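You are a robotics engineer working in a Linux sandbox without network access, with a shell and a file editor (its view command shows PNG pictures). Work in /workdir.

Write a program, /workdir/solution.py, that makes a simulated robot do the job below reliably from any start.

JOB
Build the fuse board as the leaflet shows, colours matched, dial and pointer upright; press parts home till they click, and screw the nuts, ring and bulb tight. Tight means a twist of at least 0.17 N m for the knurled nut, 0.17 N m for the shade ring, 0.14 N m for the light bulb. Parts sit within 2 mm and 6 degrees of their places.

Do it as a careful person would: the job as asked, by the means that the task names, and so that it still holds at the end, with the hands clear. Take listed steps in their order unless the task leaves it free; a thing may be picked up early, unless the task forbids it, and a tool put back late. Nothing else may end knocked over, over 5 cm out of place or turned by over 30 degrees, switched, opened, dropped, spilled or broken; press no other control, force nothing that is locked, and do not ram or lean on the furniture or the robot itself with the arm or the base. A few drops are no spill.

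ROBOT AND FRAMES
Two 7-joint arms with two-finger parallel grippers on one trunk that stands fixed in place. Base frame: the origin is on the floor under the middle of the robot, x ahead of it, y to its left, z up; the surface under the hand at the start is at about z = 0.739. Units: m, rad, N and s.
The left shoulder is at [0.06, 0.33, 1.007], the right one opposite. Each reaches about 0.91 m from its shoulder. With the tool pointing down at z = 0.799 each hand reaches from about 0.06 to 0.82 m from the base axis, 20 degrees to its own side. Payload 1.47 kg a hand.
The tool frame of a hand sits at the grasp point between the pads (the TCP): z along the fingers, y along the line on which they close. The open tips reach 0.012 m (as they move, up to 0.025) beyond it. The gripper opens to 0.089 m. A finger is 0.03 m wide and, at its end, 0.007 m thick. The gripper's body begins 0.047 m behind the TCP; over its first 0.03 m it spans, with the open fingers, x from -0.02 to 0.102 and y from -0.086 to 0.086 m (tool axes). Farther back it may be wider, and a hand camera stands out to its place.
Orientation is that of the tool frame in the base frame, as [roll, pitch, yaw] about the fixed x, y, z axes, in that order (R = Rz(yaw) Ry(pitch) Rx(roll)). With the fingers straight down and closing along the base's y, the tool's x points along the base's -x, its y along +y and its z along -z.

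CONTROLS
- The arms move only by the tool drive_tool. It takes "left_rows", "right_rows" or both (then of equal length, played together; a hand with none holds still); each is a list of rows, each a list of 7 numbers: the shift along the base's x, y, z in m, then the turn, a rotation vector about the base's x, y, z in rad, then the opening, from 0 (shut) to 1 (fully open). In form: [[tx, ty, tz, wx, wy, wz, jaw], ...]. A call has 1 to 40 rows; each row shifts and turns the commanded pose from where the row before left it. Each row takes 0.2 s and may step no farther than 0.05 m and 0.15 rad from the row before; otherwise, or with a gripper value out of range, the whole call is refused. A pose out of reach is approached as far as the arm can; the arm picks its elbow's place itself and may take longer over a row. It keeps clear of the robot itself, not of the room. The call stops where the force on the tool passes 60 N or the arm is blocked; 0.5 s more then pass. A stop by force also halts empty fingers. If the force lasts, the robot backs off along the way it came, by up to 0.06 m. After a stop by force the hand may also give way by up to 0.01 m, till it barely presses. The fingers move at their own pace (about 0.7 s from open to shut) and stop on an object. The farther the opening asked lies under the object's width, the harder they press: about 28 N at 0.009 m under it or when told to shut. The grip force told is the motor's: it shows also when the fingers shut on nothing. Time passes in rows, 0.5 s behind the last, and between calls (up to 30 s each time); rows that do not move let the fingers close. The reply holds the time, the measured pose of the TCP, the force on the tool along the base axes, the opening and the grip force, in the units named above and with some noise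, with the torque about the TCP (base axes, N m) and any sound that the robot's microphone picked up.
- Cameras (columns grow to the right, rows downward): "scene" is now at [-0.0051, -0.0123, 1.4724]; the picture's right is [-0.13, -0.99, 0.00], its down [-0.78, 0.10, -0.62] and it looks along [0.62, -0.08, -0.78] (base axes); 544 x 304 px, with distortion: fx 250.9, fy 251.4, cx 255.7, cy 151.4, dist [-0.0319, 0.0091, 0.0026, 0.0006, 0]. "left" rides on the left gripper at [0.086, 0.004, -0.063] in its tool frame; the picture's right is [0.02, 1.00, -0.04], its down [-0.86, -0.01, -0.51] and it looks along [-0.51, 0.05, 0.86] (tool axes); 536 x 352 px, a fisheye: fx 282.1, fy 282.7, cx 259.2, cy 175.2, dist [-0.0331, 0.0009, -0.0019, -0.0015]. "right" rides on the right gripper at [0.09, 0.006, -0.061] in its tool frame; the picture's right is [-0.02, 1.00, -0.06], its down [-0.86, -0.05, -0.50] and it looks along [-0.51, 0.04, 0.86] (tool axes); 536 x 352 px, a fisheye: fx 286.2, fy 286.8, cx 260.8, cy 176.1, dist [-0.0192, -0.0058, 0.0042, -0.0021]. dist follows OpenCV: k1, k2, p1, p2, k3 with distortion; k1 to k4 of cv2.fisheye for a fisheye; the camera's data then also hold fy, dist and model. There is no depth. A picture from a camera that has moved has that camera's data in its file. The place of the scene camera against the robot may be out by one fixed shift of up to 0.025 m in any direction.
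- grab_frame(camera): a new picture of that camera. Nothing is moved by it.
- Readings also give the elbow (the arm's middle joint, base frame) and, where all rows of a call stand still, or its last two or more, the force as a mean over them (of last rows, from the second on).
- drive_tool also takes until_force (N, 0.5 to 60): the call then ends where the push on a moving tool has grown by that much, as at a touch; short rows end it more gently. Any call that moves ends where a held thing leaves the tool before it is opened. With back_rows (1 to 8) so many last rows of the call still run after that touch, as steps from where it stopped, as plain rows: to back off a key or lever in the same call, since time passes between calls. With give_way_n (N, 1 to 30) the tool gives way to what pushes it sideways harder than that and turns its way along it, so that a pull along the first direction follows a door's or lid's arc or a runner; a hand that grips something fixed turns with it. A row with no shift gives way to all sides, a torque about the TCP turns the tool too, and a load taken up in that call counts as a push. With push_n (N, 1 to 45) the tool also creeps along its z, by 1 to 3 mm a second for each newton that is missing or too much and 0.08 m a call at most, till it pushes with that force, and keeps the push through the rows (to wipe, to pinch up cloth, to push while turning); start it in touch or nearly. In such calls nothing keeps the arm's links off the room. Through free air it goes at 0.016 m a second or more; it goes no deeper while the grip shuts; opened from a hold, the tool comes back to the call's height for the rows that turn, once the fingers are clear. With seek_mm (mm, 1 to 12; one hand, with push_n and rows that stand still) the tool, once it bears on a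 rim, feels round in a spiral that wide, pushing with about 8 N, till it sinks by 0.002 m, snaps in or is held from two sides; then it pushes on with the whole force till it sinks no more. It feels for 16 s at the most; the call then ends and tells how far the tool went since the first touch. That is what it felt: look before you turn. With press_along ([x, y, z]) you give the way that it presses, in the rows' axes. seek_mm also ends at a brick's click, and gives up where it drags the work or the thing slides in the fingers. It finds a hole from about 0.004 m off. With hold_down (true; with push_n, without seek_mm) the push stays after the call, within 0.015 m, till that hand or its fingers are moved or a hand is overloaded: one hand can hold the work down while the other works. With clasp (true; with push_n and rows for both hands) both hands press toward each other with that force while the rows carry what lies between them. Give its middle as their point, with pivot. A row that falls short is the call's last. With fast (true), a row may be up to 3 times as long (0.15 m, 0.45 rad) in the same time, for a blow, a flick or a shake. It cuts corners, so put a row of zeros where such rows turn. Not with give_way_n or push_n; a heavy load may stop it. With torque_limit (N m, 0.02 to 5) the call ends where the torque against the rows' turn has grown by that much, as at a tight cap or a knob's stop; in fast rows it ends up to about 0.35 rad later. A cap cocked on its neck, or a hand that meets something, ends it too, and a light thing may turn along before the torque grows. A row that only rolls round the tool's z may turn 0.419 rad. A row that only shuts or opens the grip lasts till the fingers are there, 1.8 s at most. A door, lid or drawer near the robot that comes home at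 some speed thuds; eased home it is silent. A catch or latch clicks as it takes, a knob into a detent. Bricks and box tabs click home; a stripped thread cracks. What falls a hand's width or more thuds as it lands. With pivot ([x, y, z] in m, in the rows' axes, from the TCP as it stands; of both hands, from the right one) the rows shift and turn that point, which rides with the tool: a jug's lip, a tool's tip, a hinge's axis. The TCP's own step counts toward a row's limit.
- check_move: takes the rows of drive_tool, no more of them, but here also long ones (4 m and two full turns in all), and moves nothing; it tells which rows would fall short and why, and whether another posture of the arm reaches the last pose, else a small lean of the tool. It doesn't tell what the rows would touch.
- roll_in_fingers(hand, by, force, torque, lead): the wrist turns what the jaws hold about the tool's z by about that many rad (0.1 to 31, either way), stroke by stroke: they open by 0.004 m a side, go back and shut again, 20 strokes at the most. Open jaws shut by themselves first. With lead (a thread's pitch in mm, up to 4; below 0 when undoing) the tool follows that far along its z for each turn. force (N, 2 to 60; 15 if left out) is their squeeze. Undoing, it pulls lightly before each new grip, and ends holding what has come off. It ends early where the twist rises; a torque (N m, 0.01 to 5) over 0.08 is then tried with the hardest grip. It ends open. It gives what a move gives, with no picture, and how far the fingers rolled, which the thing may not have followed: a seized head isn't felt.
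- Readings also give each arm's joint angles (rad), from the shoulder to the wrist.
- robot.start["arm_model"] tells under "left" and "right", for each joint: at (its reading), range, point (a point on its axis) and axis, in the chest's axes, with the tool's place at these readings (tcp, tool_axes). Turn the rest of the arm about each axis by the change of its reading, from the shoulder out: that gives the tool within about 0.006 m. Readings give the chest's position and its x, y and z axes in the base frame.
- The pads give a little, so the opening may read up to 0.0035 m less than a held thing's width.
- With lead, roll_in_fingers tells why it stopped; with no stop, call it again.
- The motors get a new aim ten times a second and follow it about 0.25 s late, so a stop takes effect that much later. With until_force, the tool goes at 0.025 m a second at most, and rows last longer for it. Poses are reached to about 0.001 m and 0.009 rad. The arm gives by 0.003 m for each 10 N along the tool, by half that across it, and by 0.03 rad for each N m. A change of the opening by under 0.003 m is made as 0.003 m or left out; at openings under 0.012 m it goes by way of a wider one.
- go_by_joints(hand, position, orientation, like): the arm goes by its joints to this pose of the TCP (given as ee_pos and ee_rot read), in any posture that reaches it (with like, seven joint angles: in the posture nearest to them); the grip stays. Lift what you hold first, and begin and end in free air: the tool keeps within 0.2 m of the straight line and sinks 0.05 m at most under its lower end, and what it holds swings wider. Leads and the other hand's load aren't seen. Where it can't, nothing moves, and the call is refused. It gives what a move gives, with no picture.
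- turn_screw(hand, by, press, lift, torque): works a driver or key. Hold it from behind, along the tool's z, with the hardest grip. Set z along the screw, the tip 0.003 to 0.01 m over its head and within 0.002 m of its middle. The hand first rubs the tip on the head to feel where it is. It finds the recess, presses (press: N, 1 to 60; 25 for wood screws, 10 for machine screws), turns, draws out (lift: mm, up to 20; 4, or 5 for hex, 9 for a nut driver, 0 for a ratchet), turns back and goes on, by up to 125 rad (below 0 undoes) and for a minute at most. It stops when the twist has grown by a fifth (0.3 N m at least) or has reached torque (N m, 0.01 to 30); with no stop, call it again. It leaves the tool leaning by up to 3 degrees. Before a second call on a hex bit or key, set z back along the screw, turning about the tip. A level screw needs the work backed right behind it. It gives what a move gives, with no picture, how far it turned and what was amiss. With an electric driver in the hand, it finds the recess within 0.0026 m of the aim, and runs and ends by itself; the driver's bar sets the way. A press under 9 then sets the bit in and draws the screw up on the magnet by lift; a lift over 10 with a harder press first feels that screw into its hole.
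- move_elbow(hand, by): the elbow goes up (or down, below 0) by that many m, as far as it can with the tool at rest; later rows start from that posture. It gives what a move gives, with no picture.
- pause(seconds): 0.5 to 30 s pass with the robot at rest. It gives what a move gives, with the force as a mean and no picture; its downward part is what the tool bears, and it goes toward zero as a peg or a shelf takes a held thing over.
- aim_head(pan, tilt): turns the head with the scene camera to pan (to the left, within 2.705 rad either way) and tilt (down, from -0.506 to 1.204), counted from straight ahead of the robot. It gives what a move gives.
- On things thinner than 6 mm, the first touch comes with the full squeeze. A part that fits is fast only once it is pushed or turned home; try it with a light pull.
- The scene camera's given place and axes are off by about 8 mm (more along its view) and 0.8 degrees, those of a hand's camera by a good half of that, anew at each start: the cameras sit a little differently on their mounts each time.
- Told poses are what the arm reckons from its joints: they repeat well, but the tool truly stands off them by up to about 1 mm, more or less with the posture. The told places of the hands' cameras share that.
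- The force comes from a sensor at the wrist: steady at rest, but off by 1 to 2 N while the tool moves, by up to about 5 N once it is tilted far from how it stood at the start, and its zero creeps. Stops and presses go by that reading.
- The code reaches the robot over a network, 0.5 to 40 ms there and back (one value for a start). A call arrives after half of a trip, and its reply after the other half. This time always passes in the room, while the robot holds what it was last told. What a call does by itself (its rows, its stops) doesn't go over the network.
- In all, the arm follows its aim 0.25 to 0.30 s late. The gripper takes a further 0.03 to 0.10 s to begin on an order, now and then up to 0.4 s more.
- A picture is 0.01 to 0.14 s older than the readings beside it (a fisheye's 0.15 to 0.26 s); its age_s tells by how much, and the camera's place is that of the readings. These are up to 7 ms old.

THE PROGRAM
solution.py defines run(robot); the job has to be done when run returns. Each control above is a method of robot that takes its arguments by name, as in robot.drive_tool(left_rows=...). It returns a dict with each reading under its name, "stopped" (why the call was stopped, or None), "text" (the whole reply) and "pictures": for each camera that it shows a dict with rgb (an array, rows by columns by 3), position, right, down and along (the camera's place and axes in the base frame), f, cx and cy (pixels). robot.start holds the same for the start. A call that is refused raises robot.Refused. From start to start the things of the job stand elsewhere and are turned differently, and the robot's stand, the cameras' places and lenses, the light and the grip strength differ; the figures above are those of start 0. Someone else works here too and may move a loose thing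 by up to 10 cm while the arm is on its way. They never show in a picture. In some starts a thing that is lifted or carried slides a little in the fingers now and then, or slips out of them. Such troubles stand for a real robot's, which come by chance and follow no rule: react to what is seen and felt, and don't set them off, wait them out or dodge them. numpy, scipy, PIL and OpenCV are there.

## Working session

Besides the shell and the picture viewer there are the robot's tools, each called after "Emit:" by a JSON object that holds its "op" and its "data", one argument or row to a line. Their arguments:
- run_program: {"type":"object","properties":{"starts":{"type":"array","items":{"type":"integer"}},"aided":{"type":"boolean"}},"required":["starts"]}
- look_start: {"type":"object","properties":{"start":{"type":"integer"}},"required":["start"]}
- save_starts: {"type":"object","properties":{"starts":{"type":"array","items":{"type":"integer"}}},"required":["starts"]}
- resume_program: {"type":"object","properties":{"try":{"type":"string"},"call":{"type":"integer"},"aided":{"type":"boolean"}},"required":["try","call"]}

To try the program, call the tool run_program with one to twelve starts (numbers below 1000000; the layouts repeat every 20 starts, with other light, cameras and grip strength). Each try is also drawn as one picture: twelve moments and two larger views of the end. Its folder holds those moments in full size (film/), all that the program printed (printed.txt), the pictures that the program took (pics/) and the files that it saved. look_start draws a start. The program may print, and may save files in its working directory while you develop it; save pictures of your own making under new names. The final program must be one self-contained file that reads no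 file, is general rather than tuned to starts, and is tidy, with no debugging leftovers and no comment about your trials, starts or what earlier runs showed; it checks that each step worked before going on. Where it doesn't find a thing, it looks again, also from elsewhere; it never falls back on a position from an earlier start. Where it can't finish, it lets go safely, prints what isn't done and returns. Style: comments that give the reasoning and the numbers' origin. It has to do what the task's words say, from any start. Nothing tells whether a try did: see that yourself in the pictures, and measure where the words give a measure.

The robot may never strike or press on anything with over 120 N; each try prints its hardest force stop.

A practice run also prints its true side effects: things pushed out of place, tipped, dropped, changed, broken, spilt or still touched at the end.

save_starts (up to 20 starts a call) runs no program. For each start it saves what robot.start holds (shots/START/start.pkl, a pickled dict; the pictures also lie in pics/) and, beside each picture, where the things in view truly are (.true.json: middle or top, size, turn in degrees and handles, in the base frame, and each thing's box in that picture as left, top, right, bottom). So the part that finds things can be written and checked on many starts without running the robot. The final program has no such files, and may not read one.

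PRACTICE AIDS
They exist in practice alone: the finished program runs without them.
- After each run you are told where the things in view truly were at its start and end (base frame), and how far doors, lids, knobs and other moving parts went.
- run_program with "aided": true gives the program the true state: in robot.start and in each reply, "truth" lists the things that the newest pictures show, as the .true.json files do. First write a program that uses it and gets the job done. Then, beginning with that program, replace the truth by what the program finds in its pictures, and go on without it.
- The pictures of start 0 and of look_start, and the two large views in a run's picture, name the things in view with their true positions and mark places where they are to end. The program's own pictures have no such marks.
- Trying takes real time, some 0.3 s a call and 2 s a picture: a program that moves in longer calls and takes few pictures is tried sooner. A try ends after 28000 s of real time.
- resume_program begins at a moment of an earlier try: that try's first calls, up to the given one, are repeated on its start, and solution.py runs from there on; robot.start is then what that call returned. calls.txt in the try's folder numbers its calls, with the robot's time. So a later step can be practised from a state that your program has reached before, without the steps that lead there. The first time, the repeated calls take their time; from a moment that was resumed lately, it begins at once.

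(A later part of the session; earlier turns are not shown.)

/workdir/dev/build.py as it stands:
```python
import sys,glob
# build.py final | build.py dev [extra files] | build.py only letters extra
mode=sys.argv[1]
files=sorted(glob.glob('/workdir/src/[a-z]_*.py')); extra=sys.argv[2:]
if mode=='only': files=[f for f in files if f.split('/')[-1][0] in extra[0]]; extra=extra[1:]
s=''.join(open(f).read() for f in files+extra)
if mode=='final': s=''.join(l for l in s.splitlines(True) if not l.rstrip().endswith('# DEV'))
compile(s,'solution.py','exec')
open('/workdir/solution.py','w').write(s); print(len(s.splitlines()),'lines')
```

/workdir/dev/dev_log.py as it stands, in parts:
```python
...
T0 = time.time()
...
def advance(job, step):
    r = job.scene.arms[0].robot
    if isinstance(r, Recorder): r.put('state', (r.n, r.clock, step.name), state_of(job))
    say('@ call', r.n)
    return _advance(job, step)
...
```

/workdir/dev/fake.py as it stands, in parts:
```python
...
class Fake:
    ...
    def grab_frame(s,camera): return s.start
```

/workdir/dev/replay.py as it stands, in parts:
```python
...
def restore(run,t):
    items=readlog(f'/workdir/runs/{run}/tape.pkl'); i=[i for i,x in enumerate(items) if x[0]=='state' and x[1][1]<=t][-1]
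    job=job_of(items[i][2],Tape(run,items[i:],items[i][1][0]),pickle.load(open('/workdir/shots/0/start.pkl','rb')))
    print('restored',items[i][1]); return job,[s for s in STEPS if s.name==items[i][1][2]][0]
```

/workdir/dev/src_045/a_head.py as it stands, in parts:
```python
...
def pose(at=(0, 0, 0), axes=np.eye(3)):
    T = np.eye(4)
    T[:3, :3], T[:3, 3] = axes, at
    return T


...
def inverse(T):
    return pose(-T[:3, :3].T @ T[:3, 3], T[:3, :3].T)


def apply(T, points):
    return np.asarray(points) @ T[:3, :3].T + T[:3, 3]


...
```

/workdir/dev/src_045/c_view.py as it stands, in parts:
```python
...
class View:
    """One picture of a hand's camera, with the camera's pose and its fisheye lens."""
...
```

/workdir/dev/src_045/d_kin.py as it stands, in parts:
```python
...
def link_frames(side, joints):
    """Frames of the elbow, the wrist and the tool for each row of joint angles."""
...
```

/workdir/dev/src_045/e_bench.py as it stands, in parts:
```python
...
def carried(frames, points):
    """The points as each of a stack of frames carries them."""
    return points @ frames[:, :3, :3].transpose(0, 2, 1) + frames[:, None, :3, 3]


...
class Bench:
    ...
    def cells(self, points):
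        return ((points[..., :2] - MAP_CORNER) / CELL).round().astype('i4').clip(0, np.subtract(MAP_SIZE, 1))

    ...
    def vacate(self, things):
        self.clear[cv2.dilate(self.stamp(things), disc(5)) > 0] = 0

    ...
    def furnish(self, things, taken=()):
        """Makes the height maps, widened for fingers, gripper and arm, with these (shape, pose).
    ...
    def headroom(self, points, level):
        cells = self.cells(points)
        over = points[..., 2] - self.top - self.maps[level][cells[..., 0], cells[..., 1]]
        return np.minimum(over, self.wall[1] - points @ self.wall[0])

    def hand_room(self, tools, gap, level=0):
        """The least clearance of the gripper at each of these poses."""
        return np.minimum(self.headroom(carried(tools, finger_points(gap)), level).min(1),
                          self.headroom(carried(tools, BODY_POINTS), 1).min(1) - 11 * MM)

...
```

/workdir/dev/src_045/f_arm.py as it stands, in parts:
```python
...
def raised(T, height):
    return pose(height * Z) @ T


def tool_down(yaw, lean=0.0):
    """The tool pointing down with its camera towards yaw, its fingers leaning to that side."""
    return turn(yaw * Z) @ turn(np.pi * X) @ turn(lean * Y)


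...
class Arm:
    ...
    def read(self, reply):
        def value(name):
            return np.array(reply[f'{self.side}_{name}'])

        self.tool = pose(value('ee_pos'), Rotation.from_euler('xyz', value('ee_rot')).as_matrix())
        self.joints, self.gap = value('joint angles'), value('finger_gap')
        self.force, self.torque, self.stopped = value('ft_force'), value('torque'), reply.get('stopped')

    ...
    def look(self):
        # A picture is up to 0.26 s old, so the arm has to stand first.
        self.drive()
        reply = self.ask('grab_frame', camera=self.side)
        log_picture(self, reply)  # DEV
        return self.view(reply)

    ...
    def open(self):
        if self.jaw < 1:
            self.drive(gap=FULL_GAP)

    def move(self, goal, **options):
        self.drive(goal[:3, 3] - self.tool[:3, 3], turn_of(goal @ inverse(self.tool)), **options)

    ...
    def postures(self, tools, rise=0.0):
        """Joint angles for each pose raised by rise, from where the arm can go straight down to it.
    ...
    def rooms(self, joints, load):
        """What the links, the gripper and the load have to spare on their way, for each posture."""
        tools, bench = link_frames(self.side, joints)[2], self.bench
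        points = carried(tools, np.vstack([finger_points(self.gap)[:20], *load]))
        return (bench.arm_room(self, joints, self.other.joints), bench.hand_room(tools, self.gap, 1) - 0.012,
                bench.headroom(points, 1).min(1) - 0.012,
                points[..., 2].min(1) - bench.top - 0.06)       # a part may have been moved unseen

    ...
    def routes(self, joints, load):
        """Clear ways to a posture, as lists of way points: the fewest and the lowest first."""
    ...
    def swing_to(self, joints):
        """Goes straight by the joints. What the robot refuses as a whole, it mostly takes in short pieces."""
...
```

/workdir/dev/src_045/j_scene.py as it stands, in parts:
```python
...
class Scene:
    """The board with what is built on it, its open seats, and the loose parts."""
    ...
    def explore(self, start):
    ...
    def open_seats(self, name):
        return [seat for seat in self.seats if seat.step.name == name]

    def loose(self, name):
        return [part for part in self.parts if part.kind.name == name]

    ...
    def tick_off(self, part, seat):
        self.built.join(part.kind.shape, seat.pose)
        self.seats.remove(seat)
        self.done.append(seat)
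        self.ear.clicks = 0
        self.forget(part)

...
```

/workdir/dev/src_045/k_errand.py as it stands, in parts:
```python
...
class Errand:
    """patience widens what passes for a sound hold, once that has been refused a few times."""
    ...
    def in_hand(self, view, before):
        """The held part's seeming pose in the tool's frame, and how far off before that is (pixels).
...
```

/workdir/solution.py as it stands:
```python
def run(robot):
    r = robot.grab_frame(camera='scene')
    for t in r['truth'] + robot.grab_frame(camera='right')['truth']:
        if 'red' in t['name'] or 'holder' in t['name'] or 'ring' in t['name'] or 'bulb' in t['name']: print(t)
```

Emit:
{"op": "resume_program", "data": {
  "try": "045_start127",
  "call": 1193,
  "aided": true
}}

```text
start 127: the program ran to its end; ended at 1880 s after 2 calls; force stops 0; side effects: the hand isn't clear of fb bulb; picture: runs/049_start127/film.png
truly, at the start (base frame, m): fuse board middle [0.625, -0.024, 0.782], turned -96.0 degrees; neutral block middle [0.417, 0.04, 0.754], turned -178.0 degrees; brass link middle [0.694, -0.266, 0.751], turned -118.0 degrees; yellow-marked fuse base middle [0.404, -0.327, 0.76], turned 61.0 degrees; yellow-marked fuse carrier middle [0.462, 0.416, 0.759], turned -106.0 degrees; pilot lamp middle [0.66, 0.344, 0.76], turned -97.0 degrees; blue-marked fuse base middle [0.403, 0.275, 0.76], turned 93.0 degrees; blue-marked fuse carrier middle [0.749, 0.297, 0.759], turned -46.0 degrees; pilot lamp middle [0.602, 0.456, 0.76], turned -66.0 degrees; red-marked fuse base middle [0.565, 0.268, 0.76], turned -99.0 degrees; red-marked fuse carrier middle [0.771, 0.42, 0.759], turned -137.0 degrees; pilot lamp middle [0.727, 0.227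, 0.76], turned -160.0 degrees; voltmeter middle [0.578, 0.205, 0.763], turned -87.0 degrees; selector knob middle [0.787, -0.432, 0.756], turned 27.0 degrees; cable bush middle [0.923, -0.318, 0.756], turned -119.0 degrees; cable bush middle [0.601, -0.276, 0.756], turned -21.0 degrees
truly, at the end (base frame, m): fuse board middle [0.624, -0.025, 0.782], turned -96.0 degrees; neutral block middle [0.563, -0.149, 0.797], turned 84.0 degrees; brass link middle [0.563, -0.148, 0.814], turned -96.0 degrees; yellow-marked fuse base middle [0.612, 0.036, 0.803], turned -96.0 degrees; yellow-marked fuse carrier middle [0.612, 0.036, 0.823], turned 83.0 degrees; pilot lamp middle [0.704, 0.025, 0.787], turned 35.0 degrees; blue-marked fuse base middle [0.605, -0.023, 0.803], turned 84.0 degrees; blue-marked fuse carrier middle [0.605, -0.023, 0.823], turned 84.0 degrees; pilot lamp middle [0.697, -0.034, 0.787], turned 105.0 degrees; red-marked fuse base middle [0.599, -0.082, 0.803], turned 84.0 degrees; red-marked fuse carrier middle [0.599, -0.082, 0.825], turned -96.0 degrees; pilot lamp middle [0.691, -0.093, 0.787], turned 156.0 degrees; voltmeter middle [0.698, 0.095, 0.784], turned -97.0 degrees; selector knob middle [0.597, 0.106, 0.8], turned -97.0 degrees; cable bush middle [0.535, 0.015, 0.786], turned -161.0 degrees; cable bush middle [0.529, -0.045, 0.786], turned 53.0 degrees
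{'name': 'red-marked fuse base', 'centre': [0.599, -0.082, 0.803], 'size': [0.035, 0.084, 0.03], 'yaw': 84.0, 'tilt': 0, 'foot_top_z': [0.788, 0.818]}
{'name': 'red-marked fuse carrier', 'centre': [0.599, -0.082, 0.825], 'size': [0.028, 0.068, 0.042], 'yaw': -96.0, 'tilt': 3, 'foot_top_z': [0.802, 0.848]}
{'name': 'red-marked fuse base', 'centre': [0.599, -0.082, 0.803], 'size': [0.035, 0.084, 0.03], 'yaw': 84.0, 'tilt': 0, 'foot_top_z': [0.788, 0.818]}
{'name': 'red-marked fuse carrier', 'centre': [0.599, -0.082, 0.825], 'size': [0.028, 0.068, 0.042], 'yaw': -96.0, 'tilt': 3, 'foot_top_z': [0.802, 0.848]}
```

Emit:
{"op": "resume_program", "data": {
  "try": "045_start127",
  "call": 1175,
  "aided": true
}}

```text
start 127: the program ran to its end; ended at 1858 s after 2 calls; force stops 0; side effects: fb bulb is still touched; picture: runs/050_start127/film.png
truly, at the start (base frame, m): fuse board middle [0.625, -0.024, 0.782], turned -96.0 degrees; neutral block middle [0.417, 0.04, 0.754], turned -178.0 degrees; brass link middle [0.694, -0.266, 0.751], turned -118.0 degrees; yellow-marked fuse base middle [0.404, -0.327, 0.76], turned 61.0 degrees; yellow-marked fuse carrier middle [0.462, 0.416, 0.759], turned -106.0 degrees; pilot lamp middle [0.66, 0.344, 0.76], turned -97.0 degrees; blue-marked fuse base middle [0.403, 0.275, 0.76], turned 93.0 degrees; blue-marked fuse carrier middle [0.749, 0.297, 0.759], turned -46.0 degrees; pilot lamp middle [0.602, 0.456, 0.76], turned -66.0 degrees; red-marked fuse base middle [0.565, 0.268, 0.76], turned -99.0 degrees; red-marked fuse carrier middle [0.771, 0.42, 0.759], turned -137.0 degrees; pilot lamp middle [0.727, 0.227, 0.76], turned -160.0 degrees; voltmeter middle [0.578, 0.205, 0.763], turned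 -87.0 degrees; selector knob middle [0.787, -0.432, 0.756], turned 27.0 degrees; cable bush middle [0.923, -0.318, 0.756], turned -119.0 degrees; cable bush middle [0.601, -0.276, 0.756], turned -21.0 degrees
truly, at the end (base frame, m): fuse board middle [0.624, -0.025, 0.782], turned -96.0 degrees; neutral block middle [0.563, -0.149, 0.797], turned 84.0 degrees; brass link middle [0.563, -0.148, 0.814], turned -96.0 degrees; yellow-marked fuse base middle [0.612, 0.036, 0.803], turned -96.0 degrees; yellow-marked fuse carrier middle [0.612, 0.036, 0.823], turned 83.0 degrees; pilot lamp middle [0.704, 0.025, 0.787], turned 35.0 degrees; blue-marked fuse base middle [0.605, -0.023, 0.803], turned 84.0 degrees; blue-marked fuse carrier middle [0.605, -0.023, 0.823], turned 84.0 degrees; pilot lamp middle [0.697, -0.034, 0.787], turned 105.0 degrees; red-marked fuse base middle [0.599, -0.082, 0.803], turned 84.0 degrees; red-marked fuse carrier middle [0.599, -0.081, 0.825], turned -96.0 degrees; pilot lamp middle [0.691, -0.093, 0.787], turned 156.0 degrees; voltmeter middle [0.698, 0.095, 0.784], turned -97.0 degrees; selector knob middle [0.597, 0.106, 0.8], turned -97.0 degrees; cable bush middle [0.535, 0.015, 0.786], turned -161.0 degrees; cable bush middle [0.529, -0.045, 0.786], turned 53.0 degrees
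{'name': 'red-marked fuse base', 'centre': [0.599, -0.082, 0.803], 'size': [0.035, 0.084, 0.03], 'yaw': 84.0, 'tilt': 0, 'foot_top_z': [0.788, 0.818]}
{'name': 'red-marked fuse carrier', 'centre': [0.599, -0.081, 0.825], 'size': [0.028, 0.068, 0.042], 'yaw': -96.0, 'tilt': 3, 'foot_top_z': [0.802, 0.848]}
{'name': 'red-marked fuse base', 'centre': [0.599, -0.082, 0.803], 'size': [0.035, 0.084, 0.03], 'yaw': 84.0, 'tilt': 0, 'foot_top_z': [0.788, 0.818]}
{'name': 'red-marked fuse carrier', 'centre': [0.599, -0.081, 0.825], 'size': [0.028, 0.068, 0.042], 'yaw': -96.0, 'tilt': 3, 'foot_top_z': [0.802, 0.848]}
```

Emit:
{"op": "resume_program", "data": {
  "try": "045_start127",
  "call": 1139,
  "aided": true
}}

```text
start 127: the program ran to its end; ended at 1802 s after 2 calls; force stops 0; side effects: none; picture: runs/051_start127/film.png
truly, at the start (base frame, m): fuse board middle [0.625, -0.024, 0.782], turned -96.0 degrees; neutral block middle [0.417, 0.04, 0.754], turned -178.0 degrees; brass link middle [0.694, -0.266, 0.751], turned -118.0 degrees; yellow-marked fuse base middle [0.404, -0.327, 0.76], turned 61.0 degrees; yellow-marked fuse carrier middle [0.462, 0.416, 0.759], turned -106.0 degrees; pilot lamp middle [0.66, 0.344, 0.76], turned -97.0 degrees; blue-marked fuse base middle [0.403, 0.275, 0.76], turned 93.0 degrees; blue-marked fuse carrier middle [0.749, 0.297, 0.759], turned -46.0 degrees; pilot lamp middle [0.602, 0.456, 0.76], turned -66.0 degrees; red-marked fuse base middle [0.565, 0.268, 0.76], turned -99.0 degrees; red-marked fuse carrier middle [0.771, 0.42, 0.759], turned -137.0 degrees; pilot lamp middle [0.727, 0.227, 0.76], turned -160.0 degrees; voltmeter middle [0.578, 0.205, 0.763], turned -87.0 degrees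; selector knob middle [0.787, -0.432, 0.756], turned 27.0 degrees; cable bush middle [0.923, -0.318, 0.756], turned -119.0 degrees; cable bush middle [0.601, -0.276, 0.756], turned -21.0 degrees
truly, at the end (base frame, m): fuse board middle [0.624, -0.025, 0.782], turned -96.0 degrees; neutral block middle [0.563, -0.149, 0.797], turned 84.0 degrees; brass link middle [0.563, -0.148, 0.814], turned -96.0 degrees; yellow-marked fuse base middle [0.612, 0.036, 0.803], turned -96.0 degrees; yellow-marked fuse carrier middle [0.612, 0.036, 0.823], turned 83.0 degrees; pilot lamp middle [0.704, 0.025, 0.787], turned 35.0 degrees; blue-marked fuse base middle [0.605, -0.023, 0.803], turned 84.0 degrees; blue-marked fuse carrier middle [0.605, -0.023, 0.823], turned 84.0 degrees; pilot lamp middle [0.697, -0.034, 0.787], turned 105.0 degrees; red-marked fuse base middle [0.598, -0.082, 0.803], turned 84.0 degrees; red-marked fuse carrier middle [0.598, -0.082, 0.823], turned -96.0 degrees; pilot lamp middle [0.691, -0.093, 0.787], turned 156.0 degrees; voltmeter middle [0.698, 0.095, 0.784], turned -97.0 degrees; selector knob middle [0.597, 0.106, 0.8], turned -97.0 degrees; cable bush middle [0.535, 0.015, 0.786], turned -161.0 degrees; cable bush middle [0.529, -0.045, 0.786], turned 53.0 degrees
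{'name': 'red-marked fuse base', 'centre': [0.598, -0.082, 0.803], 'size': [0.035, 0.084, 0.03], 'yaw': 84.0, 'tilt': 0, 'foot_top_z': [0.788, 0.818]}
{'name': 'red-marked fuse carrier', 'centre': [0.598, -0.082, 0.823], 'size': [0.028, 0.068, 0.042], 'yaw': -96.0, 'tilt': 0, 'foot_top_z': [0.802, 0.844]}
{'name': 'red-marked fuse base', 'centre': [0.598, -0.082, 0.803], 'size': [0.035, 0.084, 0.03], 'yaw': 84.0, 'tilt': 0, 'foot_top_z': [0.788, 0.818]}
{'name': 'red-marked fuse carrier', 'centre': [0.598, -0.082, 0.823], 'size': [0.028, 0.068, 0.042], 'yaw': -96.0, 'tilt': 0, 'foot_top_z': [0.802, 0.844]}
```

```bash
cd /workdir && python3 dev/build.py dev dev/dev_log.py && cat dev/replay.py && cat src/d_kin.py && cat > /tmp/r.py <<'EOF'
exec(open('/workdir/dev/replay.py').read())
import json
job,step=restore('043_start87',5000)
s=job.scene; print(step.name, s.scale, s.bench.top, s.board, [(p.kind.name,p.spot) for p in s.parts])
arm=s.arms[1]; print(arm.camera)
EOF
python3 /tmp/r.py
```

```text
2645 lines
# exec this; job=restore('018_start2', time) ; job.advance(job.step) replays from the tape
exec(open('/workdir/dev/load.py').read()); exec(compile(open('/workdir/dev/dev_log.py').read(),'dev_log','exec'))
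def log_picture(arm, reply): TRUTH[:]=reply.get('truth',[]); say('picture',arm.robot.pic)
class Diverged(Exception): pass
class Tape:
    class Refused(Exception): pass
    def __init__(s,run,items,n): s.run,s.items,s.start,s.pics,s.n=run,[i for i in items if i[0]!='state'],None,None,n
    def __getattr__(s,control):
        def call(**k):
            c,kk,rep=s.items.pop(0); s.n+=1
            if c!=control: raise Diverged((c,control))
            if isinstance(rep,str): raise s.Refused(rep)
            if c=='grab_frame':
                s.pics=s.pics or readlog(f'/workdir/runs/{s.run}/log.pkl'); s.pic=rep; return s.pics[rep][1]
            return rep
        return call
def restore(run,t):
    items=readlog(f'/workdir/runs/{run}/tape.pkl'); i=[i for i,x in enumerate(items) if x[0]=='state' and x[1][1]<=t][-1]
    job=job_of(items[i][2],Tape(run,items[i:],items[i][1][0]),pickle.load(open('/workdir/shots/0/start.pkl','rb')))
    print('restored',items[i][1]); return job,[s for s in STEPS if s.name==items[i][1][2]][0]


# ---------------------------------------------------------------------------------------------
# The arms' geometry. The link lengths are those of robot.start["arm_model"] with all joints at
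# zero; the left arm counts every other joint the opposite way.

SHOULDER = {'left': np.array([0.06, 0.33, 1.0069]), 'right': np.array([0.06, -0.33, 1.0069])}
JOINT_SIGN = {'left': np.array([-1, 1, -1, 1, -1, 1, -1]), 'right': np.ones(7)}
JOINT_LOW = np.array([-3.054, -2.024, -3.054, -0.052, -3.054, -1.658, -3.054])
JOINT_HIGH = np.array([3.054, 2.059, 3.054, 3.159, 3.054, 3.106, 3.054])
UPPER_ARM, FOREARM = np.array([0.0525, 0, 0.293]), np.array([-0.0775, 0, 0.3425])
WRIST_TO_TCP = np.array([-0.076, 0, 0.2469])
LONGEST_STRETCH = 0.646     # shoulder to wrist; 0.649 is dead straight


def remoteness(points):
    """The level distance from the nearer shoulder."""
    return np.min([np.linalg.norm((points - at)[..., :2], axis=-1) for at in SHOULDER.values()], 0)


def hinge(axis, angles):
    """A stack of turns about y (axis 1) or z (axis 2)."""
    i, j = (axis + 1) % 3, (axis + 2) % 3
    T = np.tile(np.eye(4), (len(angles), 1, 1))
    T[:, i, i] = T[:, j, j] = np.cos(angles)
    T[:, j, i], T[:, i, j] = np.sin(angles), -np.sin(angles)
    return T


def link_frames(side, joints):
    """Frames of the elbow, the wrist and the tool for each row of joint angles."""
    q = (np.atleast_2d(joints) * JOINT_SIGN[side]).T
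    elbow = (pose(SHOULDER[side]) @ hinge(2, q[0]) @ hinge(1, q[1]) @ hinge(2, q[2])
             @ pose(UPPER_ARM) @ hinge(1, q[3]))
    wrist = elbow @ pose(FOREARM) @ hinge(2, q[4]) @ hinge(1, q[5])
    return elbow, wrist, wrist @ pose(WRIST_TO_TCP) @ hinge(2, q[6] + np.pi)


def within_limits(angles):
    return ((angles > JOINT_LOW + 0.1) & (angles < JOINT_HIGH - 0.1)).all(1)


def joint_angles(side, tools, swivel=0.0, bend=1):
    """Joint angles (NaN if there are none) for a stack of tool poses.

    swivel leans the elbow out of the upright plane, towards the right; bend is the sign of the
    sixth joint. The wrist sits beside the tool's axis, in one plane with it and the forearm, so
    its place is found by a few rounds of substitution.
    """
    a, b = np.linalg.norm(UPPER_ARM), np.linalg.norm(FOREARM)
    kink_a, kink_b = np.arcsin(UPPER_ARM[0] / a), np.arcsin(-FOREARM[0] / b)
    along = tools[:, :3, 2]
    flange = tools[:, :3, 3] - WRIST_TO_TCP[2] * along - SHOULDER[side]
    wrist = flange
    for _ in range(8):
        span, line, before = np.linalg.norm(wrist, axis=1, keepdims=True), unit(wrist), wrist
        left = unit(cross(Z, line))
        up = cross(line, left) * np.cos(swivel) - left * np.sin(swivel)
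        at_wrist = np.arccos(np.clip((b * b + span ** 2 - a * a) / (2 * b * span), -1, 1))
        fore = line * np.cos(at_wrist + kink_b) - up * np.sin(at_wrist + kink_b)
        inward = -bend * unit(fore - along * dot(fore, along)[:, None])
        wrist = flange - WRIST_TO_TCP[0] * inward
    at_shoulder = np.arccos(np.clip((a * a + span ** 2 - b * b) / (2 * a * span), -1, 1))
    upper = line * np.cos(at_shoulder + kink_a) + up * np.sin(at_shoulder + kink_a)
    elbow_axis, wrist_axis = cross(up, line), cross(along, inward)
    shoulder_axis = unit(cross(Z, upper))
    shoulder_axis *= np.where(dot(shoulder_axis, elbow_axis) < 0, -1, 1)[:, None]

    def about(axis, u, v):
        return np.arctan2(dot(cross(u, v), axis), dot(u, v))

    q = np.stack([about(Z, Y, shoulder_axis), about(shoulder_axis, Z, upper),
                  about(upper, shoulder_axis, elbow_axis),
                  (at_wrist + at_shoulder)[:, 0] + kink_a + kink_b,
                  about(fore, elbow_axis, wrist_axis), about(wrist_axis, fore, along),
                  about(along, inward, -tools[:, :3, 0])], 1)
    good = (span[:, 0] < LONGEST_STRETCH) & (np.linalg.norm(wrist - before, axis=1) < MM) & within_limits(q)
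    return np.where(good[:, None], q * JOINT_SIGN[side], np.nan)
restored (1309, 2090.9, 'light bulb')
light bulb 1.0761411611995675 0.7447817122540683 [[-0.113   0.9936  0.      0.6249]
 [-0.9936 -0.113   0.     -0.0241]
 [ 0.      0.      1.      0.7448]
 [ 0.      0.      0.      1.    ]] [('light bulb', array([ 0.3325, -0.    ,  0.7448])), ('bulb stand', array([ 0.741 , -0.3774,  0.7448]))]
[[ 0.0436 -0.8226 -0.5669  0.0864]
 [ 0.9983  0.0138  0.0567 -0.0012]
 [-0.0388 -0.5684  0.8218 -0.0594]
 [ 0.      0.      0.      1.    ]]
```

```bash
cd /workdir && cat > /tmp/r.py <<'EOF'
exec(open('/workdir/dev/replay.py').read())
import json
job,step=restore('043_start87',5000)
s=job.scene; arm=s.arms[1]
def tool(n):
    j=json.load(open(f'/workdir/runs/045_start127/pics/{n}_right.json'))
    C=pose(j['position'],Rotation.from_matrix(np.array([j['right'],j['down'],j['along']]).T).as_matrix())
    return C
import glob
# camera on the tool, from the first picture (tool straight down)
C0=tool(961); print(C0)
# nut: tool upright, on stud
cam=arm.camera
yaw=np.arctan2(*(C0@inverse(cam))[1::-1,0]); T0=pose((C0@inverse(cam))[:3,3])@tool_down(yaw); cam=inverse(T0)@C0
pick,hover,h1=tool(1234)@inverse(cam),tool(1240)@inverse(cam),tool(1213)@inverse(cam)
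print(pick,hover,h1,sep='\n')
seat=s.open_seats(BULB)[0]; home=s.board@seat.pose
held=inverse(raised(hover,-RISE))@home; print('held',held, (pick@held))
part=s.parts[0]; s.furnish(part); shape=part.kind.shape
load=apply(held,shape.outer[::3]); print(len(shape.outer))
arm.joints=arm.postures(pick[None],RISE)[0]; arm.tool=raised(pick,RISE); arm.gap=0.048
goal=arm.postures(hover[None])[0]; print(arm.joints,goal)
for stops in itertools.islice(arm.routes(goal,load),1):
    print('stops',stops)
    q=arm.joints
    for e in [*stops,goal]:
        J=np.linspace(q,e,12); T=link_frames('right',J)[2]
        R=arm.rooms(J,load); full=s.bench.headroom(carried(T,apply(held,shape.outer)),0).min(1)
        for i in range(12): print(T[i,:3,3],[round(float(r[i])*1000) for r in R],round(full[i]*1000))
        q=e
EOF
python3 /tmp/r.py
```

```text
restored (1309, 2090.9, 'light bulb')
[[ 0.643  -0.7106 -0.2858  0.6619]
 [-0.7617 -0.5541 -0.3359 -0.0941]
 [ 0.0803  0.4337 -0.8975  0.9632]
 [ 0.      0.      0.      1.    ]]
[[ 0.9484 -0.0435 -0.3142  0.3629]
 [-0.0432 -0.999   0.0079  0.0009]
 [-0.3142  0.0061 -0.9493  0.775 ]
 [ 0.      0.      0.      1.    ]]
[[ 0.1708 -0.9181  0.3575  0.6772]
 [-0.4725 -0.3948 -0.788  -0.1588]
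 [ 0.8646 -0.0343 -0.5013  0.9574]
 [ 0.      0.      0.      1.    ]]
[[ 0.9288 -0.3635 -0.0716  0.7005]
 [-0.3705 -0.9097 -0.1875 -0.36  ]
 [ 0.0031  0.2006 -0.9797  0.8499]
 [ 0.      0.      0.      1.    ]]
held [[ 0.4502  0.2231  0.8646 -0.0593]
 [ 0.496  -0.8677 -0.0343  0.0034]
 [ 0.7425  0.4443 -0.5013  0.0353]
 [ 0.      0.      0.      1.    ]] [[ 0.1721  0.1097  0.979   0.2954]
 [-0.5091  0.8607 -0.007   0.0003]
 [-0.8433 -0.4972  0.204   0.7601]
 [ 0.      0.      0.      1.    ]]
336
[0.7296 0.2462 0.     2.0505 0.2448 1.0939 0.634 ] [ 0.5958  0.717   0.      1.3116 -1.0281  1.4804  2.0888]
stops [array([ 0.6661,  0.4464,  0.    ,  1.6466, -0.3838,  1.3528,  1.337 ])]
[0.3629 0.0009 0.855 ] [123, 72, 71, 23] 82
[ 0.375  -0.0046  0.8568] [124, 72, 71, 23] 83
[ 0.3877 -0.0104  0.8589] [124, 73, 71, 23] 83
[ 0.4008 -0.0167  0.8614] [125, 74, 72, 24] 84
[ 0.4144 -0.0233  0.8643] [126, 76, 73, 25] 85
[ 0.4284 -0.0302  0.8677] [127, 79, 74, 26] 86
[ 0.4427 -0.0375  0.8716] [128, 83, 75, 27] 87
[ 0.4573 -0.045   0.8761] [130, 81, 77, 29] 89
[ 0.4722 -0.0528  0.8813] [131, 50, 50, 32] 91
[ 0.4873 -0.0607  0.887 ] [133, 45, 45, 35] 83
[ 0.5025 -0.0689  0.8935] [135, 48, 48, 38] 74
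[ 0.5177 -0.0772  0.9007] [136, 42, 42, 43] 81
[ 0.5177 -0.0772  0.9007] [136, 42, 42, 43] 81
[ 0.5331 -0.0855  0.9031] [138, 19, 19, 43] 71
[ 0.5484 -0.0937  0.9061] [139, 15, 15, 43] 59
[ 0.5637 -0.1018  0.9096] [141, 18, 18, 44] 42
[ 0.5788 -0.1097  0.9137] [143, 23, 15, 46] 47
[ 0.5937 -0.1175  0.9184] [145, 34, 2, 49] 61
[ 0.6085 -0.125   0.9236] [147, 45, 17, 52] 47
[ 0.6229 -0.1324  0.9293] [149, 67, 20, 56] 33
[ 0.6371 -0.1394  0.9356] [152, 64, 27, 62] 43
[ 0.6508 -0.1462  0.9424] [152, 73, 34, 68] 75
[ 0.6642 -0.1527  0.9496] [152, 83, 39, 75] 51
[ 0.6772 -0.1588  0.9574] [152, 90, 48, 83] 60
```

```bash
cd /workdir && sed -n 64,215p src/j_scene.py; sed -n '/^class View/,/def project/p' src/c_view.py
```

```text
    def explore(self, start):
        bench, views = self.bench, [arm.view(start) for arm in self.arms]
        bench.learn_wood(views)
        self.chart(views)
        for jitter in (0, 0.3, 0.5):
            views += self.survey(jitter)
            errors = {side: rough_camera_error([v for v in views if v.side == side]) for side in SHOULDER}
            for view in views:
                view.correct(errors[view.side])
            with contextlib.suppress(Trouble):
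                self.board, self.scale = calibrate(*self.finder.find_board(views), views, errors)
                shape = draw_board().scaled(self.scale)
                say('board', self.board[:3, 3], self.scale, [round(v.agreement(shape, self.board), 2) for v in views])  # DEV
                if max(view.agreement(shape, self.board) for view in views) > 0.5:
                    break
        else:
            raise Trouble('the board was not found')
        self.built, self.home, bench.top = shape, self.board, self.board[2, 3]
        for arm in self.arms:
            arm.camera_error = errors[arm.side]
        bench.learn_wood(views)
        self.chart(views)
        self.finder.learn_panel(self.built, self.board, views)
        self.kinds = make_kinds(self.scale)
        self.seats = [Seat(step, place, self.scale) for step in STEPS for place in step.places]
        colours = self.finder.patch_colours(self.board, self.scale, views)
        for name in (LAMP, BASE, CARRIER):
            for seat, colour in zip(self.open_seats(name), colours):
                seat.colour = colour
        say('colours', colours)  # DEV
        self.take_stock(views)

    def review(self, name, views=()):
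        """Forgets where the loose things were and surveys the bench anew, above all for this kind."""
        views = [*views, *self.survey(0.3)]
        self.find_board_again(views)
        self.parts = [part for part in self.parts if part.seated]
        self.chart(views)
        self.take_stock(views, name)

    def open_seats(self, name):
        return [seat for seat in self.seats if seat.step.name == name]

    def loose(self, name):
        return [part for part in self.parts if part.kind.name == name]

    def beyond_board(self, points):
        """How far outside the board's outline the points lie."""
        local = np.abs(apply(inverse(self.board), points)[..., :2])
        return (local - np.multiply(BOARD_SIZE, self.scale * MM / 2)).max(-1)

    def take_stock(self, views, name=None, near=None):
        """Searches the pictures for the parts that are missing.

        With a name, only for that kind: it may have fallen, so also tipped over and on the board.
        Grain and shadows pass for a part up to a merit of 0.5, so less only counts as the best of the whole bench.
        """
        bench = self.bench
        missing = {kind: len(self.open_seats(kind.name)) + (kind.name == STAND) - len(self.loose(kind.name))
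                   for kind in self.kinds.values()}
        wanted = [(kind, rest) for kind in missing if missing[kind] > 0
                  for rest in (range(len(kind.rests)) if kind.name == name else [kind.lies])]
        spots = bench.grid(16)[cv2.blur((bench.maps[0] == 0).astype('f4'), (41, 41))[::16, ::16] > 0.05]
        spots = spots[self.beyond_board(spots) > -0.02]
        if name:
            panel = bench.grid(16, PANEL_TOP * self.scale * MM)
            spots = np.vstack([spots, panel[self.beyond_board(panel) < 0.02]])
        spots = spots[remoteness(spots) < 0.95]
        if near is not None:
            spots = spots[np.linalg.norm((spots - near)[:, :2], axis=1) < 0.25]
        fitted = [footprint(self.kinds[seat.step.name].shape, self.board @ seat.pose) for seat in self.done]
        found = [(merit, Part(kind, tints, T))
                 for merit, kind, tints, T in self.finder.search(wanted, spots, views, self.things())
                 if all(overlap(footprint(kind.shape, T), outline) < 0.5 for outline in fitted)]
        for seat in self.open_seats(name):
            found += self.look_in(seat, views, near)
        found = [(merit * self.trust(part), part) for merit, part in found]
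        least = 0.3 if near is None else 0.5
        for merit, part in sorted(found, key=lambda f: -f[0]):
            on_panel = part.ground > bench.top + 0.01
            if on_panel == (self.beyond_board(part.spot) < 0) and missing[part.kind] > 0 and merit > least:
                outline = footprint(part.kind.shape, part.pose)
                if all(overlap(outline, footprint(*thing)) < 0.15 for thing in self.things()[int(on_panel):]):
                    missing[part.kind] -= 1
                    self.parts.append(part)
                    say('found', part.kind.name, part.spot, '%.2f tilt %.0f' % (merit, angle_between(part.pose[:3, 2], Z) / DEG))  # DEV
        self.furnish()

    def trust(self, part):
        """A sighting counts less among the other job's things at the far right, and where it has misled before."""
        doubts = sum(kind is part.kind and np.linalg.norm(spot - part.spot) < 0.02 for kind, spot in self.doubts)
        return 0.8 ** (doubts + 2 * (part.spot[1] < -0.68))

    def look_in(self, seat, views, lost_at):
        """Sightings (merit, part) of a part that has dropped into this seat.

        It shows poorly there. So if it was lost right above, that is reason enough to go and feel.
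        """
        kind, home, found = self.kinds[seat.step.name], self.board @ seat.pose, []
        above = lost_at is not None and np.linalg.norm((lost_at - home[:3, 3])[:2]) < 0.012
        views = self.finder.best_views(home[:3, 3] + 0.04 * Z, views, (), 2)
        for share in (0.1, 0.4, 0.7) if views else ():
            T = raised(home, share * seat.entry)
            part = Part(kind, self.finder.tints(self.finder.tones_of(kind.shape, T, views, TINT)), T)
            part.rest_at(fit(kind.shape, T, views, FREE[2:3], others=self.things()), home[2, 3] + seat.floor)
            part.stays = above or seat.colour in (None, max(part.tints, key=part.tints.get))
            likeness = self.finder.merit(kind.shape, part.pose, views, self.things())
            found.append((max(likeness - 0.1, 0.51 * above), part))
        return found

    def overlook(self, point, span, jitter=0.0):
        """A picture of a point by the nearer arm, or else by the other."""
        for arm in sorted(self.arms, key=lambda arm: np.linalg.norm(SHOULDER[arm.side] - point)):
            with contextlib.suppress(Trouble):
                arm.other.park()
                view = arm.look_at(point, span, jitter)
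                self.bench.carve(view)
                return view
        raise Trouble('no view of that place')

    def look_for(self, part, near):
        """Looks for a part that is gone: from two sides where it was last, then over the whole bench."""
        self.forget(part)
        if near is None:
            self.doubts.append((part.kind, near := part.spot))
        name, near = part.kind.name, np.r_[near[:2], self.bench.top]
        known, views = len(self.loose(name)), []
        with contextlib.suppress(Trouble):
            views += [self.overlook(near, 0.26, 0.05)]
            if self.beyond_board(near) < 0 and not self.follow_board(views[0]):
                self.find_board_again()
            views += [self.overlook(near, 0.26, 1.0)]
        self.take_stock(views, name, near)
        if len(self.loose(name)) == known:
            self.review(name, views)

    def confirm(self, part, view):
        """Takes a part's pose from a close look; tells whether it is there at all."""
        kind, others = part.kind, self.things(part)
        self.bench.carve(view)
        best = expected = self.finder.examine(kind, part.pose, [view], others)
        terms, rivals = self.finder.terms, []  # DEV
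        if not part.seated:
            rivals = self.finder.search([(kind, rest) for rest in range(len(kind.rests))], [part.spot], [view], others)
            # It takes more to show that the part lies on another face than that it has shifted.
            best = max([expected, *rivals],
                       key=lambda s: s[0] + 0.04 * (s is expected) + 0.05 * (s[3][2, :3] @ part.pose[2, :3] > 0.9))
        merit, _, tints, T = best
        say('confirm', kind.name, '%.2f' % expected[0], terms.round(2), 'rivals', [('%.2f' % r[0], int(angle_between(r[3][:3, 2], Z) / DEG)) for r in rivals[:3]], 'moved', ((T - part.pose)[:2, 3] / MM).round(1), check(view, kind, T))  # DEV
        if merit > 0.33:
            part.tints, part.pose = tints, T
        return merit > 0.33 or part.seated
class View:
    """One picture of a hand's camera, with the camera's pose and its fisheye lens."""

    def __init__(self, data, side, tool, gap, error):
        self.rgb, self.side, self.tool, self.gap = data['rgb'], side, tool, gap
        axes = np.array([data['right'], data['down'], data['along']]).T
        self.told = pose(data['position'], Rotation.from_matrix(axes).as_matrix())
        self.focal, self.centre = np.array([data['f'], data['fy']]), np.array([data['cx'], data['cy']])
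        self.dist = data['dist']
        # Redness, yellowness and brightness, as logarithms: shade then changes only the last.
        logs = np.log(cv2.GaussianBlur(self.rgb.astype('f4'), (0, 0), 0.8) + 6)
        self.tones = cv2.transform(logs, np.array([[1, -1, 0], [0, 1, -1], [1 / 3, 1 / 3, 1 / 3]]))
        self.lens = np.zeros(self.rgb.shape[:2], 'u1')
        self.lens[3:-3, 3:-3] = 255
        # The corners lie outside the lens's circle and are black.
        labels = cv2.connectedComponents((self.rgb.max(2) < 9).astype('u1'))[1]
        corners = np.isin(labels, labels[[0, 0, -1, -1], [0, -1, 0, -1]]) & (labels > 0)
        rows, columns = np.indices(labels.shape)
        corners &= np.hypot(columns - self.centre[0], rows - self.centre[1]) > 0.85 * data['f']
        self.lens[cv2.dilate(corners.astype('u1'), np.ones((13, 13))) > 0] = 0
        self.correct(error)

    def correct(self, error):
        """Takes the camera's error on its mount into account, and masks the fingers."""
        self.pose, self.valid = self.told @ error, self.lens.copy()
        self.eye = self.pose[:3, 3]
        # Sections of a finger: distance from its tip, inner and outer face, half width (mm).
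        sections = ((0, 0, 7, 15), (40, 0, 17, 15), (42, 2, 24, 16), (75, -3, 42, 20))
        for side, pair in itertools.product((-1, 1), (sections[:2], sections[2:])):
            corners = [(s * half * MM, side * (self.gap / 2 + y * MM), fingertip(self.gap) - back * MM)
                       for back, *faces, half in pair for y in faces for s in (-1, 0, 1)]
            outline = cv2.convexHull(self.project(apply(self.tool, corners)).round().astype('i4'))
            cv2.polylines(cv2.fillConvexPoly(self.valid, outline, 0), [outline], True, 0, 10)

    def project(self, points):
```

Emit:
{"op": "save_starts", "data": {
  "starts": [127]
}}

```text
shots/127: start.pkl, pics/000_scene.true.json, pics/000_right.true.json, pics/000_left.true.json
```

```bash
cd /workdir && sed -n 215,300p src/j_scene.py | grep -A12 "def tick_off" && cat > dev/x3.py <<'EOF'

import json
from PIL import Image
def rebuilt(robot, folder, start):
    st = pickle.load(open(f'/workdir/shots/{start}/start.pkl', 'rb'))
    real, robot.start = robot.start, st
    s = Scene(robot); robot.start = real
    arms = {a.side: a for a in s.arms}
    fs = sorted(glob.glob(f'/workdir/runs/{folder}/pics/*.json'), key=lambda f: int(f.split('/')[-1].split('_')[0]))
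    def view(f):
        j = json.load(open(f)); j['rgb'] = np.array(Image.open(f[:-4] + 'png').convert('RGB')); side = f[:-5].split('_')[-1]
        C = pose(j['position'], Rotation.from_matrix(np.array([j['right'], j['down'], j['along']]).T).as_matrix())
        return View(j, side, C @ inverse(arms[side].camera), FULL_GAP, np.eye(4))
    fs = [f for f in fs if 'scene' not in f and int(f.split('/')[-1].split('_')[0]) > 0]
    s.survey = lambda jitter=0: [view(f) for f in fs[:12]]
    s.explore(st); del s.survey
    for seat in list(s.seats):
        if seat.step.name != BULB:
            p = s.loose(seat.step.name)[0]; s.bench.vacate([(p.kind.shape, p.pose)]); s.ear.clicks = seat.step.clicks; s.tick_off(p, seat)
    for a in s.arms: a.read(real); a.parked = a.joints
    s.arms[1].parked = s.arms[1].postures(np.array([pose((0.3, -0.48, 1.08)) @ tool_down(0)]))[0]
    return Job(s)
def run(robot):
    job = rebuilt(robot, '045_start127', 127)
    call = Arm.call
    def watched(arm, control, **k):
        call(arm, control, **k)
        if control == 'go_by_joints':
            print('   q', arm.joints, [(t['centre'], t['tilt']) for t in robot.grab_frame(camera='scene')['truth'] if t['name'] == 'red-marked fuse carrier'])
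    Arm.call = watched
    travel = Arm.travel
    def told(arm, joints, load=()):
        q = arm.joints
        for e in [*next(arm.routes(joints, load)), joints]:
            print('   leg', [int(r.min() / MM) for r in arm.rooms(np.linspace(q, e, 60), load)]); q = e
        travel(arm, joints, load)
    Arm.travel = told
    class Done(Exception): pass
    def stop(*a): raise Done
    Errand.work_in = stop
    try:
        for _ in range(3): job.advance(STEPS[-1])
    except Done: pass
EOF
python3 dev/build.py dev dev/dev_log.py dev/x3.py
```

```text
    def tick_off(self, part, seat):
        self.built.join(part.kind.shape, seat.pose)
        self.seats.remove(seat)
        self.done.append(seat)
        self.ear.clicks = 0
        self.forget(part)

    def forget(self, part):
        self.parts.remove(part)
        self.furnish()

    def move_board(self, T):
        self.bench.vacate(self.things()[:1])
2688 lines
```

Emit:
{"op": "resume_program", "data": {
  "try": "045_start127",
  "call": 1139,
  "aided": true
}}

```text
start 127: the program crashed; ended at 1877 s after 44 calls; force stops 0; side effects: none; picture: runs/053_start127/film.png
truly, at the start (base frame, m): fuse board middle [0.625, -0.024, 0.782], turned -96.0 degrees; neutral block middle [0.417, 0.04, 0.754], turned -178.0 degrees; brass link middle [0.694, -0.266, 0.751], turned -118.0 degrees; yellow-marked fuse base middle [0.404, -0.327, 0.76], turned 61.0 degrees; yellow-marked fuse carrier middle [0.462, 0.416, 0.759], turned -106.0 degrees; pilot lamp middle [0.66, 0.344, 0.76], turned -97.0 degrees; blue-marked fuse base middle [0.403, 0.275, 0.76], turned 93.0 degrees; blue-marked fuse carrier middle [0.749, 0.297, 0.759], turned -46.0 degrees; pilot lamp middle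 [0.602, 0.456, 0.76], turned -66.0 degrees; red-marked fuse base middle [0.565, 0.268, 0.76], turned -99.0 degrees; red-marked fuse carrier middle [0.771, 0.42, 0.759], turned -137.0 degrees; pilot lamp middle [0.727, 0.227, 0.76], turned -160.0 degrees; voltmeter middle [0.578, 0.205, 0.763], turned -87.0 degrees; selector knob middle [0.787, -0.432, 0.756], turned 27.0 degrees; cable bush middle [0.923, -0.318, 0.756], turned -119.0 degrees; cable bush middle [0.601, -0.276, 0.756], turned -21.0 degrees
truly, at the end (base frame, m): fuse board middle [0.624, -0.025, 0.782], turned -96.0 degrees; neutral block middle [0.563, -0.149, 0.797], turned 84.0 degrees; brass link middle [0.563, -0.148, 0.814], turned -96.0 degrees; yellow-marked fuse base middle [0.612, 0.036, 0.803], turned -96.0 degrees; yellow-marked fuse carrier middle [0.612, 0.036, 0.823], turned 83.0 degrees; blue-marked fuse base middle [0.605, -0.023, 0.803], turned 84.0 degrees; red-marked fuse base middle [0.598, -0.082, 0.803], turned 84.0 degrees; red-marked fuse carrier middle [0.599, -0.081, 0.824], turned -96.0 degrees; voltmeter middle [0.698, 0.095, 0.784], turned -97.0 degrees; selector knob middle [0.597, 0.106, 0.8], turned -97.0 degrees; cable bush middle [0.535, 0.015, 0.786], turned -161.0 degrees; cable bush middle [0.529, -0.045, 0.786], turned 53.0 degrees; knurled nut middle [0.597, -0.153, 0.82], turned -118.0 degrees; knurled nut middle [0.528, -0.145, 0.82], turned 146.0 degrees; lamp holder middle [0.676, -0.162, 0.803], turned 139.0 degrees; light bulb middle [0.328, -0.018, 0.766], turned -106.0 degrees
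] F [0.0, 0.6, 0.4] g47.6 
1858.4 r drive d=[0.0, 0.0, 0.0] [352.2, -0.4, 783.9] F [0.0, 0.6, 0.5] g47.6 
    picture 2 real 75 cpu 20
    in hand [0.96 0.81 0.5  0.25 0.16] px 2.5 TRUE-est(tool) [-1.3  0.8  1.5] tilt 78 yaw -136.0/-1
1859.8 r drive d=[0.0, 0.0, 80.0] [352.7, -0.7, 864.1] F [-0.2, 0.6, 0.1] g47.6 
   leg [122, 81, 68, 20]
   leg [123, 8, -1, 29]
1860.7 r go_by [352.6, -1.0, 893.8] F [-0.3, 0.8, -0.1] g47.6 
   q [ 0.749  0.159 -0.007  2.046  0.23   1.178  0.635] [([0.598, -0.082, 0.823], 0)]
1863.8 r go_by [672.3, -148.8, 951.2] F [0.2, 2.4, -3.0] g47.6 
   q [ 0.635  0.742 -0.031  1.286 -0.998  1.496  2.061] [([0.599, -0.082, 0.824], 3)]
1864.6 r drive d=[0.0, 0.0, 0.0] [672.3, -148.8, 951.1] F [0.2, 2.4, -3.0] g47.6 
    picture 3 real 87 cpu 20
    in hand [1.05 0.9  0.22 0.65 0.24] px 4.4 
   leg [123, 6, 6, 28]
   leg [122, 79, 67, 19]
1867.7 r go_by [352.1, -0.8, 893.3] F [-0.5, 0.1, -0.4] g47.6 
   q [0.728 0.162 0.014 2.044 0.227 1.18  0.634] [([0.599, -0.081, 0.824], 3)]
1868.5 r go_by [352.5, -1.0, 862.9] F [0.4, 0.7, 0.2] g47.6 
   q [0.726 0.208 0.019 2.079 0.236 1.101 0.616] [([0.599, -0.081, 0.824], 3)]
1872.1 r drive until_force=4 d=[-0.0, 0.1, -71.5] [352.4, -0.8, 790.7] F [-0.2, 0.2, 0.1] g47.6 
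1873.6 r drive until_force=4 d=[0.1, -0.1, -11.3] [352.7, -0.9, 787.2] F [-0.1, 0.6, 1.8] g47.6 stopped in row 5 (right hand): FORCE
    set down at 3.8
1874.7 r drive d=[0.0, 0.0, 0.0] [352.8, -0.9, 787.1] F [-0.1, 0.5, 0.9] g47.6 
1875.7 r drive d=[0.0, 0.0, 0.0] [352.8, -0.9, 787.1] F [0.2, 0.4, 0.5] g59.6 
1877.0 r drive d=[0.0, 0.0, 76.3] [352.7, -1.3, 863.8] F [-0.3, 0.7, 0.4] g59.6 
Traceback (most recent call last):
  File "solution.py", line 2687, in run
    for _ in range(3): job.advance(STEPS[-1])
                       ~~~~~~~~~~~^^^^^^^^^^^
  File "solution.py", line 2616, in advance
    return _advance(job, step)
  File "solution.py", line 2143, in advance
    self.run_errand(part, move, seat)
    ~~~~~~~~~~~~~~~^^^^^^^^^^^^^^^^^^
  File "solution.py", line 2156, in run_errand
    errand.insert(seat) if move.final else errand.set_down(move.drop)
    ~~~~~~~~~~~~~^^^^^^
  File "solution.py", line 2071, in insert
    raise Trouble('it has slid in the fingers')
<run_path>.Trouble: it has slid in the fingers
```

```bash
cd /workdir && cat > dev/x4.py <<'EOF'

def run(robot):
    job = rebuilt(robot, '045_start127', 127)
    def state(): return [(t['centre'], t['tilt'], t['foot_top_z']) for t in robot.grab_frame(camera='scene')['truth'] if t['name'] == 'red-marked fuse carrier']
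    class Done(Exception): pass
    def insert(e, seat):
        arm, b = e.arm, job.bench
        load = apply(e.held, e.shape.outer)
        print('map top of carrier', b.top + b.maps[0][tuple(b.cells(np.array([0.598, -0.082, 0])))])
        for up in (30, 22, 16, 11, 7, 3, 0):
            qa, qb = arm.postures(np.array([raised(e.move.pick, RISE + 0.03 + up * MM), raised(e.move.drop, RISE + up * MM)]))
            qh = arm.postures(np.array([raised(e.move.pick, RISE + 0.1), raised(e.move.drop, RISE + 0.05)]))
            T = link_frames('right', np.linspace(qa, qb, 100))[2]
            h, l = b.hand_room(T, arm.gap), b.headroom(carried(T, load), 0).min(1)
            arm.swing_to(qa); arm.swing_to(qb)
            print('XX', up, 'hand %.0f at %s load %.0f at %s' % (h.min() / MM, T[h.argmin(), :3, 3], l.min() / MM, T[l.argmin(), :3, 3]), state(), '%.1f' % e.in_hand(arm.look(), e.seen)[1])
            arm.swing_to(qh[1]); arm.swing_to(qh[0])
        raise Done
    Errand.insert = insert
    try:
        for _ in range(3): job.advance(STEPS[-1])
    except Done: pass
    print('\n' * 2500)
EOF
python3 dev/build.py dev dev/dev_log.py dev/x3.py dev/x4.py
```

```text
2711 lines
```

Emit:
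{"op": "resume_program", "data": {
  "try": "045_start127",
  "call": 1139,
  "aided": true
}}

```text
start 127: the program ran to its end; ended at 1918 s after 74 calls; force stops 0; side effects: fb bulb is still touched; picture: runs/054_start127/film.png
truly, at the start (base frame, m): fuse board middle [0.625, -0.024, 0.782], turned -96.0 degrees; neutral block middle [0.417, 0.04, 0.754], turned -178.0 degrees; brass link middle [0.694, -0.266, 0.751], turned -118.0 degrees; yellow-marked fuse base middle [0.404, -0.327, 0.76], turned 61.0 degrees; yellow-marked fuse carrier middle [0.462, 0.416, 0.759], turned -106.0 degrees; pilot lamp middle [0.66, 0.344, 0.76], turned -97.0 degrees; blue-marked fuse base middle [0.403, 0.275, 0.76], turned 93.0 degrees; blue-marked fuse carrier middle [0.749, 0.297, 0.759], turned -46.0 degrees; pilot lamp middle [0.602, 0.456, 0.76], turned -66.0 degrees; red-marked fuse base middle [0.565, 0.268, 0.76], turned -99.0 degrees; red-marked fuse carrier middle [0.771, 0.42, 0.759], turned -137.0 degrees; pilot lamp middle [0.727, 0.227, 0.76], turned -160.0 degrees; voltmeter middle [0.578, 0.205, 0.763], turned -87.0 degrees; selector knob middle [0.787, -0.432, 0.756], turned 27.0 degrees; cable bush middle [0.923, -0.318, 0.756], turned -119.0 degrees; cable bush middle [0.601, -0.276, 0.756], turned -21.0 degrees
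truly, at the end (base frame, m): fuse board middle [0.626, -0.025, 0.782], turned -96.0 degrees; neutral block middle [0.565, -0.149, 0.797], turned 84.0 degrees; brass link middle [0.565, -0.148, 0.814], turned -96.0 degrees; yellow-marked fuse base middle [0.613, 0.036, 0.803], turned -96.0 degrees; yellow-marked fuse carrier middle [0.613, 0.036, 0.823], turned 83.0 degrees; blue-marked fuse base middle [0.607, -0.023, 0.803], turned 84.0 degrees; red-marked fuse carrier middle [0.602, -0.081, 0.825], turned -96.0 degrees; pilot lamp middle [0.693, -0.092, 0.787], turned 156.0 degrees; voltmeter middle [0.699, 0.095, 0.784], turned -97.0 degrees; selector knob middle [0.598, 0.106, 0.8], turned -96.0 degrees; cable bush middle [0.537, 0.015, 0.786], turned -161.0 degrees; cable bush middle [0.531, -0.045, 0.786], turned 54.0 degrees; knurled nut middle [0.599, -0.152, 0.82], turned -118.0 degrees; knurled nut middle [0.53, -0.145, 0.82], turned 146.0 degrees; lamp holder middle [0.679, -0.161, 0.803], turned 139.0 degrees; shade ring middle [0.679, -0.161, 0.807], turned 19.0 degrees
```

```bash
cd /workdir && grep -hE "^XX|map top" $(ls -d runs/05*_start127 | tail -1)/printed.txt
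```

```text
map top of carrier 0.843249288602753
XX 30 hand 52 at [ 0.5585 -0.0964  0.9316] load 56 at [ 0.6106 -0.1207  0.949 ] [([0.598, -0.082, 0.823], 0, [0.802, 0.844])] 2.7
XX 22 hand 43 at [ 0.5578 -0.0961  0.9235] load 48 at [ 0.6101 -0.1205  0.9408] [([0.598, -0.082, 0.823], 0, [0.802, 0.844])] 2.8
XX 16 hand 38 at [ 0.5606 -0.0975  0.9183] load 42 at [ 0.6098 -0.1204  0.9347] [([0.598, -0.082, 0.823], 0, [0.802, 0.844])] 2.6
XX 11 hand 33 at [ 0.5602 -0.0973  0.9132] load 37 at [ 0.6063 -0.1188  0.9284] [([0.598, -0.082, 0.823], 0, [0.802, 0.844])] 2.6
XX 7 hand 29 at [ 0.5598 -0.0971  0.9091] load 33 at [ 0.606  -0.1187  0.9243] [([0.598, -0.082, 0.823], 0, [0.802, 0.844])] 3.1
XX 3 hand 25 at [ 0.5595 -0.097   0.905 ] load 28 at [ 0.6058 -0.1186  0.9202] [([0.6, -0.082, 0.825], 3, [0.802, 0.848])] 3.3
XX 0 hand 22 at [ 0.5592 -0.0968  0.902 ] load 25 at [ 0.6056 -0.1185  0.9171] [([0.602, -0.081, 0.825], 4, [0.802, 0.849])] 2.8
```

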